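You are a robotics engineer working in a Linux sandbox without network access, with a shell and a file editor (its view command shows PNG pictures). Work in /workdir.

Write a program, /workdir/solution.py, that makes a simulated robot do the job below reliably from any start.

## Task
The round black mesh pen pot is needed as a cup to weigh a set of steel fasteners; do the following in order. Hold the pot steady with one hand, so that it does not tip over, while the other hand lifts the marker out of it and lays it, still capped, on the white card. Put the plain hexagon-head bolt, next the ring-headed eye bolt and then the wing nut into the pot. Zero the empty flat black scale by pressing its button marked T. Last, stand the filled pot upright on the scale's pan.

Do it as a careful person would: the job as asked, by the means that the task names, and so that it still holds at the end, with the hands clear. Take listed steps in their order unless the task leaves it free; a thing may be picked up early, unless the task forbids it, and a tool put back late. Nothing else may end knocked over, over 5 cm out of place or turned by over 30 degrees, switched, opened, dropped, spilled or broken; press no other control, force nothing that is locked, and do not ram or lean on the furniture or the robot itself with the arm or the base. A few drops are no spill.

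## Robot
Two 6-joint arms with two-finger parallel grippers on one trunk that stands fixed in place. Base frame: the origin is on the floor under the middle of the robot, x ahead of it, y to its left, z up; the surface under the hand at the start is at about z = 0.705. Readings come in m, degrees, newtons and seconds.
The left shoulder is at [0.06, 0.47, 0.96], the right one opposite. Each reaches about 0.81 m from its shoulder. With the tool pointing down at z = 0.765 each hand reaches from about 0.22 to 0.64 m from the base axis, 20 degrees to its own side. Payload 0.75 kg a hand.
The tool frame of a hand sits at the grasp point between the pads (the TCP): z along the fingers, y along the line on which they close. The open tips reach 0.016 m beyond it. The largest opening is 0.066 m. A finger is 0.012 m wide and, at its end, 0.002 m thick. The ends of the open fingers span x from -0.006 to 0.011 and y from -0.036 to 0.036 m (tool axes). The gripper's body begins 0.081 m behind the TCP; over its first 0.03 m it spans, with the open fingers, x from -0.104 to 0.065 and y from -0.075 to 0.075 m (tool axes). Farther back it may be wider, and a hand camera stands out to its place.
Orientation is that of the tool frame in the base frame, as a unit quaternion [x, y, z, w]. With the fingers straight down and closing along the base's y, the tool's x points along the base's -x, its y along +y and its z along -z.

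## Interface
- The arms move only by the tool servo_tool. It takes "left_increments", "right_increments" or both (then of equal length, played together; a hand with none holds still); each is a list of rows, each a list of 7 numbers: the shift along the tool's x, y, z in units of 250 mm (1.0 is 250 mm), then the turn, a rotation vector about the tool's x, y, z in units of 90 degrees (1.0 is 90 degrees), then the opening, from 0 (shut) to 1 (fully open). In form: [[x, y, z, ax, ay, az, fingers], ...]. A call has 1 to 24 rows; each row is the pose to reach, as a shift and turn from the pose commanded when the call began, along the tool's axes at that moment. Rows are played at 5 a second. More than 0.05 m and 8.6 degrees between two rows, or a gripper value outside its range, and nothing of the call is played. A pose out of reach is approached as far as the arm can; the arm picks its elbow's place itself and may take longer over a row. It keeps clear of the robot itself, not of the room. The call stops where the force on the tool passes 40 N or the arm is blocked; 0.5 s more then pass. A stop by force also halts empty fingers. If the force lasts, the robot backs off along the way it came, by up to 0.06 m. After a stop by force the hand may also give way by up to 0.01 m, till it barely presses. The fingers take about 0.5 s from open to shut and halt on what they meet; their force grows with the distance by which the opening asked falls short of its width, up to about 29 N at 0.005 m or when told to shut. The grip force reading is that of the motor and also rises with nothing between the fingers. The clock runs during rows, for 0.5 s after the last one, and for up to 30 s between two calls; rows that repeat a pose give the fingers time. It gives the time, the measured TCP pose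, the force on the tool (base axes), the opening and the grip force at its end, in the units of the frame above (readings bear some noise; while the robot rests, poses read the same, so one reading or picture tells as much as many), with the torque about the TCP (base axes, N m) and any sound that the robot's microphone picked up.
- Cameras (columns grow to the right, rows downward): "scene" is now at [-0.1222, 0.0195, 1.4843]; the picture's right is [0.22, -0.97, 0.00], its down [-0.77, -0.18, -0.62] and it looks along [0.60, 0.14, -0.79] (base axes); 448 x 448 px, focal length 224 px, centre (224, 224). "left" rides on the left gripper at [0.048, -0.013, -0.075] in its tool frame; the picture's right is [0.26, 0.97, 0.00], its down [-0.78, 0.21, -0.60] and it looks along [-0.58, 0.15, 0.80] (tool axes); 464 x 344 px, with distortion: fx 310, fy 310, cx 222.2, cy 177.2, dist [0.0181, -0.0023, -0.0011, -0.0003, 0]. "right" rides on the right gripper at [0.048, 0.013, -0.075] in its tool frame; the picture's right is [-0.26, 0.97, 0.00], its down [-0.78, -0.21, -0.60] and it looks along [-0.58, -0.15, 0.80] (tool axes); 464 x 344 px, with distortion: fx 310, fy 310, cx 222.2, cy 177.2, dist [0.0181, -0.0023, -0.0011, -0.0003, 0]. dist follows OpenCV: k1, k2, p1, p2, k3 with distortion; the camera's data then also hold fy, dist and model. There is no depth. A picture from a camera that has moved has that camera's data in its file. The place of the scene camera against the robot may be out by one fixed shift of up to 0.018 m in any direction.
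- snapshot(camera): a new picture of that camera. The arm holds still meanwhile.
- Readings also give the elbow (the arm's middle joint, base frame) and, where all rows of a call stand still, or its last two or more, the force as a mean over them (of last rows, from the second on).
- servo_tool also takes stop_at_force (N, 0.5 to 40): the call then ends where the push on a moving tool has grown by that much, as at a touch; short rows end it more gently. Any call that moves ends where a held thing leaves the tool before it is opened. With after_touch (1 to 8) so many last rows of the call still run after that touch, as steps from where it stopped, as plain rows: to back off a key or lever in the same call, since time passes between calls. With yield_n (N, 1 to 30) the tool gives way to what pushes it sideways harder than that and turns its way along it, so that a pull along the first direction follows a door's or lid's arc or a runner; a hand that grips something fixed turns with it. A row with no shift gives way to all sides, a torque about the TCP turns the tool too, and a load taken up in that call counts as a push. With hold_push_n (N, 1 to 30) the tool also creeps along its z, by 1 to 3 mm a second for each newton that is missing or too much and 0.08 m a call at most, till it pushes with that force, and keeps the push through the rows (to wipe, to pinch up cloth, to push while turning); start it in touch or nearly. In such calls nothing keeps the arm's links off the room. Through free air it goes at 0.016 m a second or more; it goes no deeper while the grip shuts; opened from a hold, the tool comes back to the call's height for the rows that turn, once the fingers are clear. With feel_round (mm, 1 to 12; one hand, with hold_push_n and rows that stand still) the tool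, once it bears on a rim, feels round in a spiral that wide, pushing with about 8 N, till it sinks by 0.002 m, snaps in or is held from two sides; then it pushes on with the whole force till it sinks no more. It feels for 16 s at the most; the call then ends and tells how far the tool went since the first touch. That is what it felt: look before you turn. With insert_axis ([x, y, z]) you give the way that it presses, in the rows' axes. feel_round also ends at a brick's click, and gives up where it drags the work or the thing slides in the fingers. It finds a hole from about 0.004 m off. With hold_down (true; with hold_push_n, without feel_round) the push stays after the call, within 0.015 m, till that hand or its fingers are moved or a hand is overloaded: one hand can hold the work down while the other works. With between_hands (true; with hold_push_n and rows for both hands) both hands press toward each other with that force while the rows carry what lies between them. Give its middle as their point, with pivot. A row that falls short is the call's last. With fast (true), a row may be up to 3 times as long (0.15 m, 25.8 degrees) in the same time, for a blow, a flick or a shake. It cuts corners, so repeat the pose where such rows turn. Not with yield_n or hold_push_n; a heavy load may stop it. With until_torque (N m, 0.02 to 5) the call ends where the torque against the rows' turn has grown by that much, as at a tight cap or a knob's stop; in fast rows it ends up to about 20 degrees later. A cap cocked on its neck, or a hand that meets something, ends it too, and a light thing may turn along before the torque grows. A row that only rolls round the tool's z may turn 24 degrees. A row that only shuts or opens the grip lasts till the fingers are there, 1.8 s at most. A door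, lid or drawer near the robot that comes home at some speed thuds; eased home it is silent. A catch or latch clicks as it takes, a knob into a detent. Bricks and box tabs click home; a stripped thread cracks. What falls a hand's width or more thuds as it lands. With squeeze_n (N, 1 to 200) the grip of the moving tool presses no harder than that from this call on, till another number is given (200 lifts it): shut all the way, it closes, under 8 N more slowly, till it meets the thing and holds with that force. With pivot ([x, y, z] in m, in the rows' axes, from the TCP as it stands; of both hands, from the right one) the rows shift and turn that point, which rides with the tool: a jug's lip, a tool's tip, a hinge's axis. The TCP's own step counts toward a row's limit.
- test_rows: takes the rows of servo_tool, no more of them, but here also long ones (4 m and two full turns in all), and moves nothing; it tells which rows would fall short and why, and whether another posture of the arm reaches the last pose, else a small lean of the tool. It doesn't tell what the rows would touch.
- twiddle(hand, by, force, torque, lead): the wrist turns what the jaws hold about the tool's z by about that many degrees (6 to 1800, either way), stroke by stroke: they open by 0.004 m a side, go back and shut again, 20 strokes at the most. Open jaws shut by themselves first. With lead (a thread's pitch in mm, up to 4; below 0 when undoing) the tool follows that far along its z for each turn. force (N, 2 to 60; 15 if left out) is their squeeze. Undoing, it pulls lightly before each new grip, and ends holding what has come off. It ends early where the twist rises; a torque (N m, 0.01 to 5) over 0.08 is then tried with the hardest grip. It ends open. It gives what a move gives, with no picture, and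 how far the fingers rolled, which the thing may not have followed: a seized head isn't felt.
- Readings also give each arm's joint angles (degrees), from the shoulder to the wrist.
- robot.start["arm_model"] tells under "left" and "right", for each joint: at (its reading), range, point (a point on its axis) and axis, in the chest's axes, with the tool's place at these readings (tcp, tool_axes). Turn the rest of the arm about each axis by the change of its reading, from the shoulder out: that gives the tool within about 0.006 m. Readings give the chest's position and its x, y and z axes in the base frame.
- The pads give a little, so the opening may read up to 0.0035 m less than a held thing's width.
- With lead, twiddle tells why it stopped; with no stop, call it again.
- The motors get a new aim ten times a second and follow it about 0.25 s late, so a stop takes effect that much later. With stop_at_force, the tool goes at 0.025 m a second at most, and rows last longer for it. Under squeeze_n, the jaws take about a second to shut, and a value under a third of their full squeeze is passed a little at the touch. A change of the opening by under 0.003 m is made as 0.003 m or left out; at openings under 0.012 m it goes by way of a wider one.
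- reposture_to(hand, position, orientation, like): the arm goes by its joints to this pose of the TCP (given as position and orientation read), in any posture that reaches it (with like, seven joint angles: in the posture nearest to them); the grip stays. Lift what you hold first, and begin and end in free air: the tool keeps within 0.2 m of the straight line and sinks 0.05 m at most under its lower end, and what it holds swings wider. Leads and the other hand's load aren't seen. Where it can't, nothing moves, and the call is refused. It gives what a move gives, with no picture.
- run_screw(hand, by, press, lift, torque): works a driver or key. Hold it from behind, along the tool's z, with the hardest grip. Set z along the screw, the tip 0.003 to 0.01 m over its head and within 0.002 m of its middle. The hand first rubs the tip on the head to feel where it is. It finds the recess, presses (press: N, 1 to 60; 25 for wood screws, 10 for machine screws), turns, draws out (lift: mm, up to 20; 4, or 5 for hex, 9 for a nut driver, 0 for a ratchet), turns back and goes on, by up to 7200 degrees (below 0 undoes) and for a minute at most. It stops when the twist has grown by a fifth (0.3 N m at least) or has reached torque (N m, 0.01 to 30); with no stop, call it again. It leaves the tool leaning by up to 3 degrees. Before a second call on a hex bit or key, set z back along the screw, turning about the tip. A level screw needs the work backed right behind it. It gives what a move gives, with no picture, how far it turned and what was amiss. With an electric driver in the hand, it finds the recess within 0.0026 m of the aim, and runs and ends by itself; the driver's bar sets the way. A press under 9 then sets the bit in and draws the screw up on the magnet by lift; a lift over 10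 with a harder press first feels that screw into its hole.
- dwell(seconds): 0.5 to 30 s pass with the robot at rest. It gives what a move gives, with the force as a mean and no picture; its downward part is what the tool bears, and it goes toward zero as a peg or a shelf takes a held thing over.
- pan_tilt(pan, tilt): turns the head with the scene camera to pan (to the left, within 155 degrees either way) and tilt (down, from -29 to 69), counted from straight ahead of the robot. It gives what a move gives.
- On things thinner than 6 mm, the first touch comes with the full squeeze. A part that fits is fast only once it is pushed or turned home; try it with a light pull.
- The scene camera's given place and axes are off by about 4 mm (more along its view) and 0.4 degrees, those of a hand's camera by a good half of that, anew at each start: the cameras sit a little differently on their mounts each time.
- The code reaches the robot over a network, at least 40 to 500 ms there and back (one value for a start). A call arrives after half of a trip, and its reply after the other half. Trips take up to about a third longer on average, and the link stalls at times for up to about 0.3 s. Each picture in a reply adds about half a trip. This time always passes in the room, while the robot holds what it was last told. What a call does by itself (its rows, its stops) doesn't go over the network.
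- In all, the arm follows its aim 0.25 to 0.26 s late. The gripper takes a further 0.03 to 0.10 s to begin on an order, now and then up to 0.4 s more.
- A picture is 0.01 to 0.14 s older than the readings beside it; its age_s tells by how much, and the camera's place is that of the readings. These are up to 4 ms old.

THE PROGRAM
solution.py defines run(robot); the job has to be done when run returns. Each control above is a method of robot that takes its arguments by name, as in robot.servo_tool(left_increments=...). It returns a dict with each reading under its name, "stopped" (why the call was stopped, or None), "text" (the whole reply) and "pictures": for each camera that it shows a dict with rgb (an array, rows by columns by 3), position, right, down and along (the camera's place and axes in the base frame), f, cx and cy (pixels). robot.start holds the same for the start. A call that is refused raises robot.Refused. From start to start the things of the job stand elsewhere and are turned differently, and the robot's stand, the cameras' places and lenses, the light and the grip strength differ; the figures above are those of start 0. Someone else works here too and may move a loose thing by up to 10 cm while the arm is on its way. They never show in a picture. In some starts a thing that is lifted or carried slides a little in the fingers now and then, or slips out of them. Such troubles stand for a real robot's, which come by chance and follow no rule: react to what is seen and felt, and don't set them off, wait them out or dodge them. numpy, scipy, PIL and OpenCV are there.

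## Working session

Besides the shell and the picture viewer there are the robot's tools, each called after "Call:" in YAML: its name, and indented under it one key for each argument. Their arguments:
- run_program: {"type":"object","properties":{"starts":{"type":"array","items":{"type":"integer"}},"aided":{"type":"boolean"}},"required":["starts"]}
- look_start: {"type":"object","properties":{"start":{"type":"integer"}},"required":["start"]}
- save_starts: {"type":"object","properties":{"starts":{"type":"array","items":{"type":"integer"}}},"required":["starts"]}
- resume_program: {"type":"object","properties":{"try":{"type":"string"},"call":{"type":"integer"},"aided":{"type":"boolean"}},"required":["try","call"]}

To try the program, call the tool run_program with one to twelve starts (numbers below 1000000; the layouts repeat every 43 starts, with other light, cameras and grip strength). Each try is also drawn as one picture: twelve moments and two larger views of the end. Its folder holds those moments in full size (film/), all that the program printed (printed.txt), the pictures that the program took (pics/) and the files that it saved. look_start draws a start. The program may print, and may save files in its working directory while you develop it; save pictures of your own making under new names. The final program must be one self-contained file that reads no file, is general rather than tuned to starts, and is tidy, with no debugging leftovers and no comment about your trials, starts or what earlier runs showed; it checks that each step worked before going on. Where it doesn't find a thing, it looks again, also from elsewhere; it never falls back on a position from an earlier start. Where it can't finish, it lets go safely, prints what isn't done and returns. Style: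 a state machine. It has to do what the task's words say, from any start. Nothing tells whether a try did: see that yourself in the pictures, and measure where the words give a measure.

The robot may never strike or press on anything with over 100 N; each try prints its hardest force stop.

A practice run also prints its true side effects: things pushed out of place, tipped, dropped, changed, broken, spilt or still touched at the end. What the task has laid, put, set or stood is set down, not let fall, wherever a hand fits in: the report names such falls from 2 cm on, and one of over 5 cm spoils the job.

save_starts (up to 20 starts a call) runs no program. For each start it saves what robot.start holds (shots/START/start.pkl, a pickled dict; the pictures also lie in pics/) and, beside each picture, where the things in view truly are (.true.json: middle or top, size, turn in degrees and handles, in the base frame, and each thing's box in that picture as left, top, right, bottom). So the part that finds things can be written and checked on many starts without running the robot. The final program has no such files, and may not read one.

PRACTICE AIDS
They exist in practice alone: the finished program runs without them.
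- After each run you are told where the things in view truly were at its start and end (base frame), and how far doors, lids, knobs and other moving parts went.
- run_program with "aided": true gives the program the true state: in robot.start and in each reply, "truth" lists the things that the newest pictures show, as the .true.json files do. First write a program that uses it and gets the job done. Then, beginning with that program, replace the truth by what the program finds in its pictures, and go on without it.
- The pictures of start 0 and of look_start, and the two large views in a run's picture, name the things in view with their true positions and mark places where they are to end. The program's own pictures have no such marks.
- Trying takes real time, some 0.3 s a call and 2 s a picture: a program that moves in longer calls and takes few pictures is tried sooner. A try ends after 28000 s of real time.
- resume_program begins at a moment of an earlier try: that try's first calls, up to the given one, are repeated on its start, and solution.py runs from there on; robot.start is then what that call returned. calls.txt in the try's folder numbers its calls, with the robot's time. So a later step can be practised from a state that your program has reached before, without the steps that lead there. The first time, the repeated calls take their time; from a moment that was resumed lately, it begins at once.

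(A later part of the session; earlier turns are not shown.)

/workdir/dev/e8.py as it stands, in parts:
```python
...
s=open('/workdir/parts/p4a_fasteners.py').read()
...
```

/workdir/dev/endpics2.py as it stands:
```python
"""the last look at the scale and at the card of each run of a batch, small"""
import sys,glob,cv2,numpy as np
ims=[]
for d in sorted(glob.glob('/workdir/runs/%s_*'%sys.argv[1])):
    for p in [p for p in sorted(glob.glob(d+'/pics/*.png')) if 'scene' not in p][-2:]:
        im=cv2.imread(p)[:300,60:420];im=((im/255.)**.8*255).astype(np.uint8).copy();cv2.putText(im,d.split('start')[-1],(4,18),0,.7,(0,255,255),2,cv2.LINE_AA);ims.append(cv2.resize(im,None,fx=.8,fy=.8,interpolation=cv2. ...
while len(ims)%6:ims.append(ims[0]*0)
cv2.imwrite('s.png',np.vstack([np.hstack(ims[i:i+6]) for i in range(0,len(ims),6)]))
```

```bash
cd /workdir/dev; python3 endpics2.py 049; cat pics.py | head -40
```

```text
"""contact sheet of logged pictures with the program's belief drawn in: pics.py run ncols scale i i i ..."""
from off import *
def views(run):
    L=pickle.load(open(f'/workdir/runs/{run}/log.pkl','rb'));b=S.Body(FakeRobot(L[0][2]));T={};out={}
    for i,(n,k,r,x) in enumerate(L):
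        for t in r.get('truth',[]):T[t['name']]=t
        b.readings.update(r)
        if n=='snapshot':
            for c,v in b.cameras.items():v.errors,v.calibrated=L[-1][3]['errors'][c]
            for s,a in b.arms.items():a.held,a.load=x['arms'][s]
            v=S.View(b.cameras[k['camera']],r['pictures'][k['camera']],b.arms);v.i=i;v.T=dict(T);v.x=x;v.stack=x['stack']
            v.things={n:S.Thing(n,t[0],t[1],t[2],t[0][2]) for n,t in x['things'].items()};v.marker=x['marker'] and S.Marker(*x['marker'])
            v.arms={s:(a.pose,a.width,a.held,a.load) for s,a in b.arms.items()};out[i]=v
    return out
def paint(v,gamma=.7,marks=True):
    im=((v.rgb/255.)**gamma*255).astype(np.uint8)[...,::-1].copy()
    def dots(P,col):
        p,R=v.pose()
        for u in v.project(P[(P-p)@R[:,2]>.01]):
            if np.abs(u).max()<999:cv2.circle(im,tuple(np.round(u*4).astype(int)),3,col,-1,cv2.LINE_AA,2)
    if marks:
        for n,t in v.things.items():
            dots(S.place(t.p,t.axes,np.vstack(S.SHAPES[n] if n in S.SHAPES else [o['points'] for o in S.OUTLINES[n]])),(0,0,255))
        if v.marker:dots(v.marker.corners(),(0,255,0))
        for pose,w,h,load in v.arms.values():
            if len(load):dots(S.place(*pose,load),(255,128,0))
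    if im.shape[0]!=344:im=im[50:394];im=np.pad(im,((0,0),(8,8),(0,0)))
    cv2.putText(im,'%d %s %s'%(v.i,v.camera.name[0],v.stack[-1]),(5,16),0,.55,(0,255,255),1,cv2.LINE_AA)
    return im
def sheet(ims,n,k,f='/workdir/dev/s.png'):
    ims=[cv2.resize(i,None,fx=k,fy=k,interpolation=cv2.INTER_AREA if k<1 else cv2.INTER_CUBIC) for i in ims]
    while len(ims)%n:ims.append(ims[0]*0)
    cv2.imwrite(f,np.vstack([np.hstack(ims[i:i+n]) for i in range(0,len(ims),n)]))
if __name__=='__main__':
    V=views(sys.argv[1]);sheet([paint(V[int(i)]) for i in sys.argv[4:]],int(sys.argv[2]),float(sys.argv[3]))
```

View /workdir/dev/s.png

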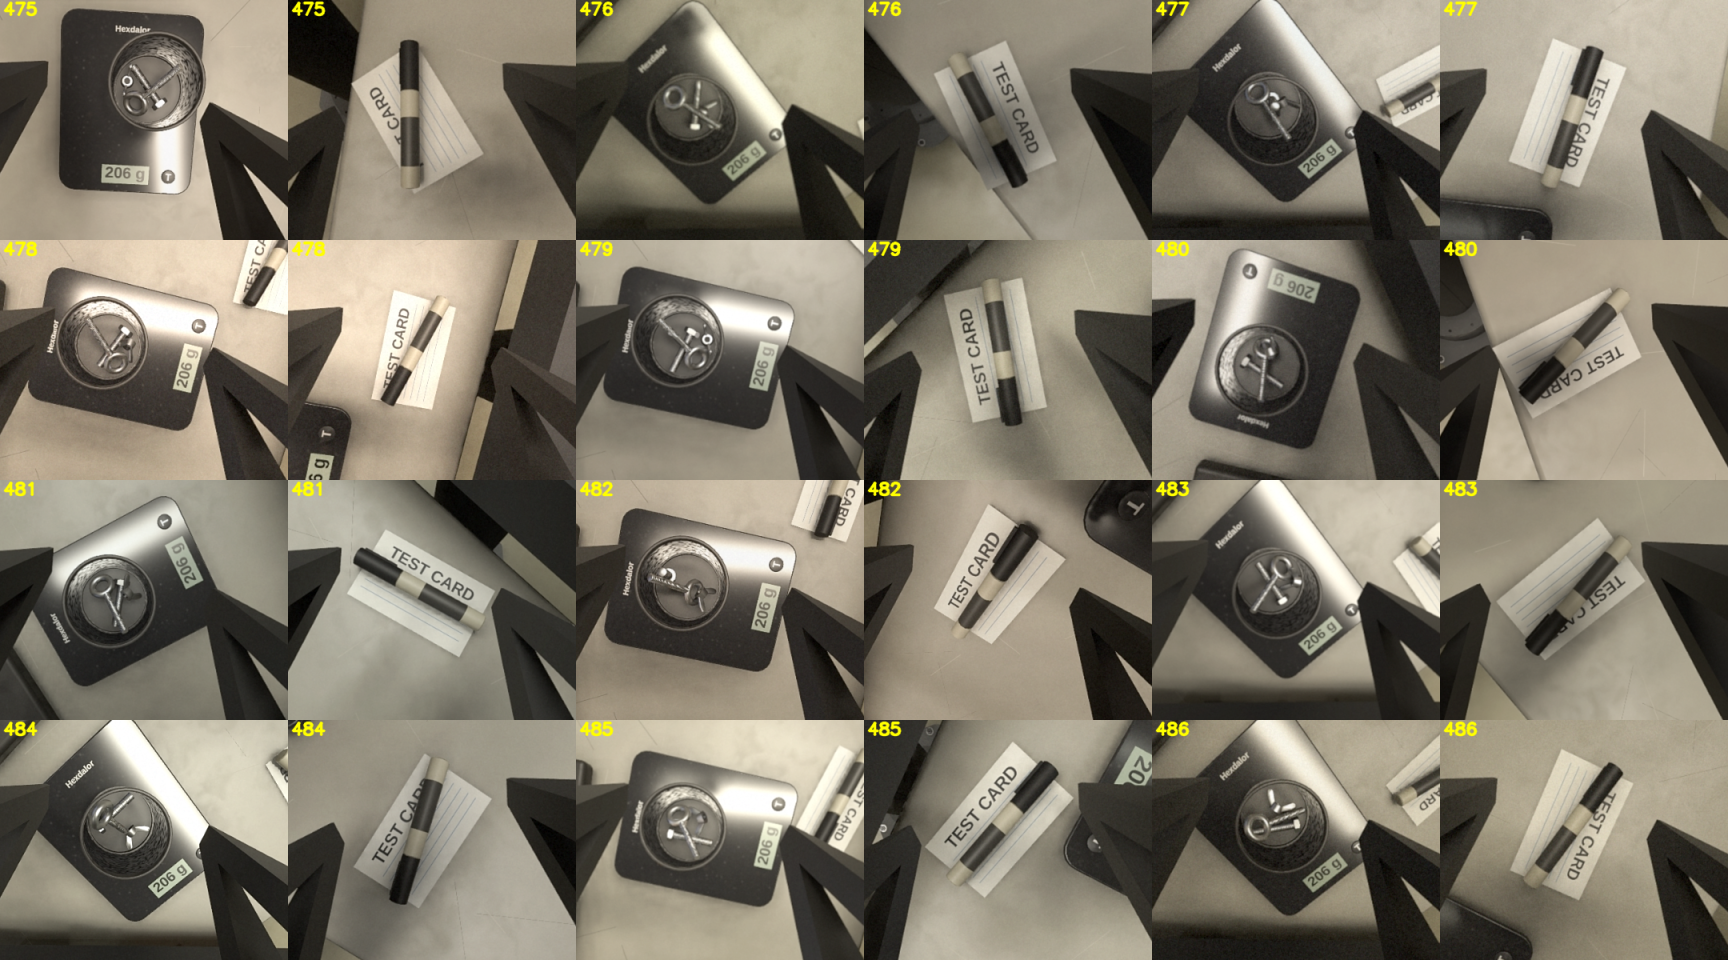

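```bash
cd /workdir/runs/049_start479; ls pics | grep png | tr '\n' ' '; echo; python3 - <<'E'
import cv2, numpy as np, glob, os
fs=sorted(glob.glob('pics/*.png'))
fs=[f for f in fs if 40<int(os.path.basename(f)[:3])<215][:30]
ims=[]
for f in fs:
    im=cv2.imread(f)
    if 'scene' in f: im=cv2.resize(im[150:300,100:300],(464,344),interpolation=cv2.INTER_CUBIC)
    im=cv2.resize(im,(278,206),interpolation=cv2.INTER_AREA)
    cv2.putText(im,os.path.basename(f)[:-4],(3,14),0,0.5,(0,255,255),1,cv2.LINE_AA)
    ims.append(im)
while len(ims)%6: ims.append(ims[0]*0)
cv2.imwrite('/workdir/dev/s.png',np.vstack([np.hstack(ims[i:i+6]) for i in range(0,len(ims),6)]))
E
```

```text
000_left.png 000_right.png 000_scene.png 005_scene.png 008_left.png 012_left.png 018_left.png 021_left.png 026_left.png 031_left.png 035_left.png 041_right.png 045_right.png 048_right.png 052_right.png 055_right.png 059_right.png 062_right.png 068_left.png 080_right.png 082_right.png 090_right.png 092_right.png 094_right.png 100_right.png 109_left.png 111_left.png 115_left.png 124_left.png 140_left.png 144_left.png 146_left.png 148_left.png 153_left.png 154_scene.png 162_right.png 164_right.png 167_left.png 171_right.png 173_right.png 176_right.png 188_right.png 204_right.png 206_right.png 208_right.png 213_right.png 228_right.png 231_scene.png 235_right.png 237_right.png 240_right.png 253_right.png 254_scene.png 258_left.png 262_right.png 263_scene.png 266_scene.png 270_right.png 274_left.png 277_left.png 285_left.png 289_scene.png 294_right.png 297_left.png 302_left.png 313_right.png 319_left.png 329_left.png 347_left.png 350_right.png 
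```

View /workdir/dev/s.png

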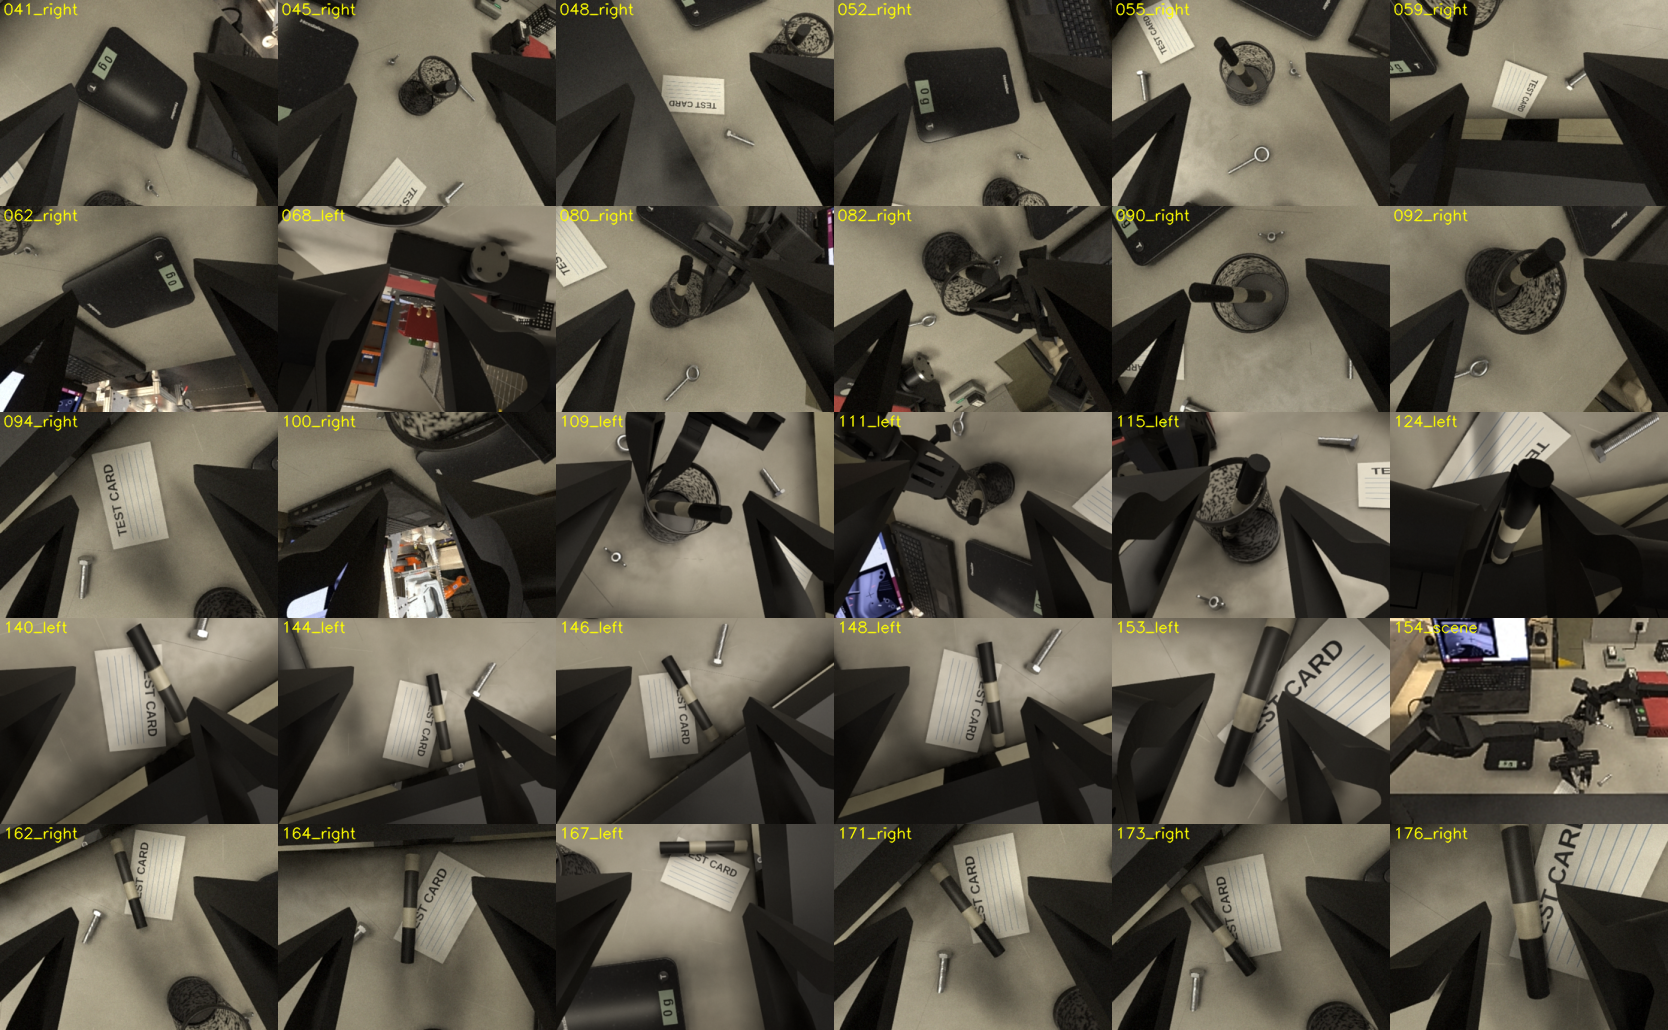

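```bash
cd /workdir/runs/049_start476; ls pics | grep png | tr '\n' ' '; echo; grep -n -i -E "stop|force" calls.txt | head; python3 - <<'E'
import cv2, numpy as np, glob, os, json
fs=sorted(glob.glob('pics/*.png'))
fs=[f for f in fs if 150<int(os.path.basename(f)[:3])<240][:24]
ims=[]
for f in fs:
    im=cv2.imread(f)
    if 'scene' in f: im=cv2.resize(im[150:300,100:300],(464,344),interpolation=cv2.INTER_CUBIC)
    im=cv2.resize(im,(278,206),interpolation=cv2.INTER_AREA)
    cv2.putText(im,os.path.basename(f)[:-4],(3,14),0,0.5,(0,255,255),1,cv2.LINE_AA)
    ims.append(im)
while len(ims)%6: ims.append(ims[0]*0)
cv2.imwrite('/workdir/dev/s.png',np.vstack([np.hstack(ims[i:i+6]) for i in range(0,len(ims),6)]))
E
```

```text
000_left.png 000_right.png 000_scene.png 005_scene.png 008_left.png 010_left.png 014_left.png 017_left.png 020_left.png 024_left.png 027_left.png 031_right.png 036_right.png 040_right.png 043_right.png 047_right.png 051_right.png 055_right.png 064_left.png 074_right.png 076_right.png 080_right.png 091_right.png 111_right.png 116_left.png 119_left.png 122_left.png 137_left.png 143_scene.png 148_left.png 152_right.png 155_right.png 170_right.png 171_scene.png 176_scene.png 181_left.png 184_left.png 187_left.png 195_left.png 199_left.png 208_left.png 215_scene.png 219_left.png 221_left.png 224_left.png 235_left.png 241_left.png 255_left.png 270_left.png 275_right.png 
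```

View /workdir/dev/s.png

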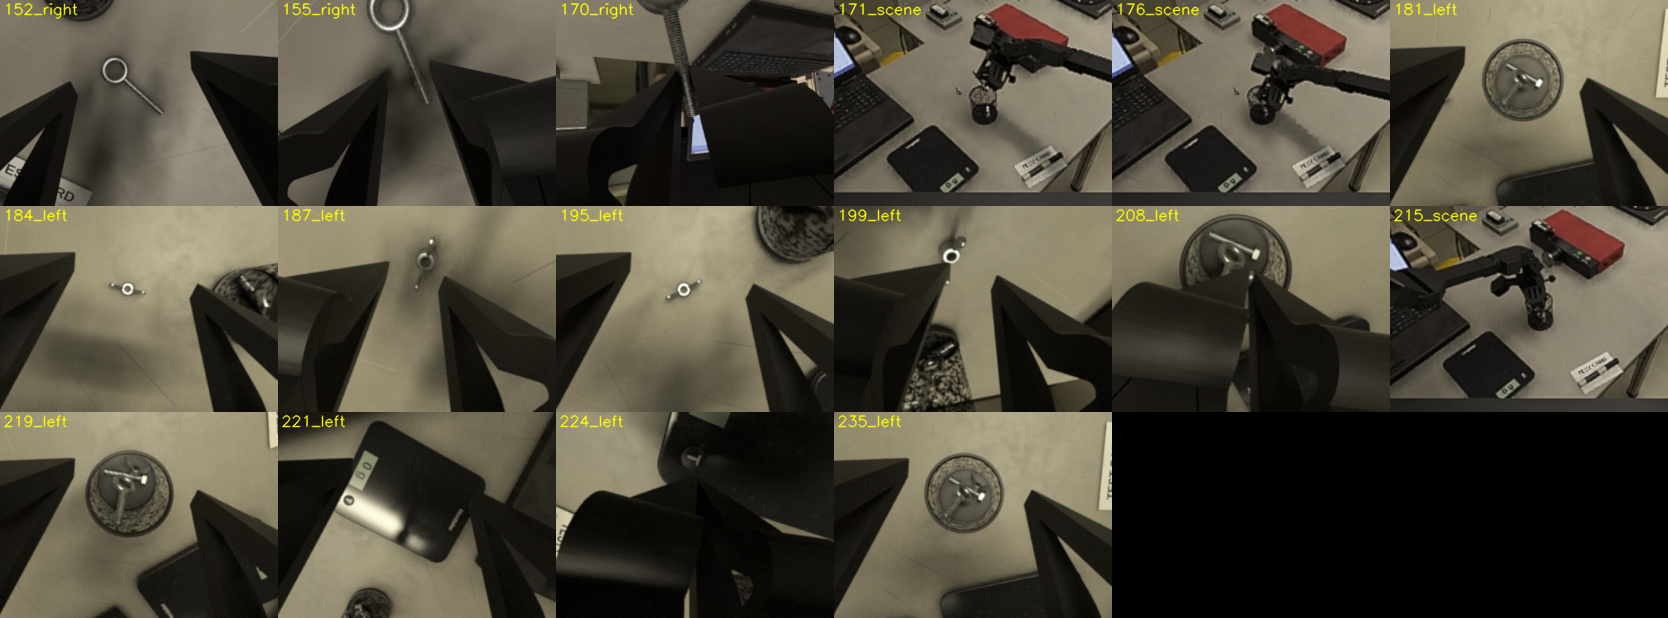

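```bash
cd /workdir; for d in runs/044_* runs/047_* runs/048_* runs/049_*; do grep -v "The job is done" $d/printed.txt | cut -c1-130 | sed "s|^|${d#runs/}: |"; done; echo; cat runs/04[4789]_*/printed.txt | grep -c "The job is done"; ls -d runs/04[4789]_* | wc -l; cmp solution.py dev/clean_v5.py && echo same; python3 -c "import ast;ast.parse(open('solution.py').read());print('parses')"
```

```text
044_start439: INSERT_FASTENER: the pot is not seen in its place
044_start440: PICK_FASTENER: the bolt is not seen in its place
044_start441: PICK_FASTENER: the bolt is not seen in its place
044_start441: PICK_FASTENER: the right arm has stopped: stopped in row 7 (right hand): the held thing left the tool; the commanded pose is now t
044_start441: PICK_FASTENER: the left arm has stopped: stopped in row 4 (left hand): the force on the tool passed its limit at 40 N (the reading
044_start444: PICK_FASTENER: the wing nut is not seen in its place
044_start446: PICK_FASTENER: the eye bolt is not seen in its place
044_start448: INSERT_FASTENER: the pot is not seen in its place
044_start448: INSERT_FASTENER: the pot is not seen in its place
044_start508: INSERT_FASTENER: the pot is not seen in its place
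047_start450: WEIGH_POT: the left hand did not get hold of the pot
047_start456: INSERT_FASTENER: the pot is not seen in its place
047_start457: INSERT_FASTENER: the pot is not seen in its place
047_start457: PICK_FASTENER: the left arm has stopped: stopped in row 5 (left hand): the held thing left the tool; the commanded pose is now the
047_start460: INSERT_FASTENER: the pot is not seen in its place
048_start464: INSERT_FASTENER: the pot is not seen in its place
048_start468: INSERT_FASTENER: the pot is not seen in its place
048_start471: WEIGH_POT: the left arm has stopped: stopped in row 19 (left hand): the held thing left the tool; the commanded pose is now the me
048_start473: PICK_FASTENER: the right arm has stopped: stopped in row 6 (right hand): the held thing left the tool; the commanded pose is now t
049_start476: PICK_FASTENER: the left arm has stopped: stopped in row 3 (left hand): the force on the tool passed its limit at 40 N (the reading
049_start479: TAKE_MARKER: the right hand has no way to take the marker beside the other hand
049_start479: CHECK_MARKER: the marker is not seen on the card
049_start479: PICK_MARKER: the marker is not seen in its place
049_start479: INSERT_FASTENER: the pot is not seen in its place
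049_start481: PICK_FASTENER: the bolt is not seen in its place
049_start482: INSERT_FASTENER: the pot is not seen in its place
049_start485: PICK_FASTENER: the eye bolt is not seen in its place
049_start486: INSERT_FASTENER: the right arm has stopped: stopped in row 9 (right hand): the held thing left the tool; the commanded pose is now
049_start486: PICK_FASTENER: the wing nut is not seen in its place

48
48
same
parses
```

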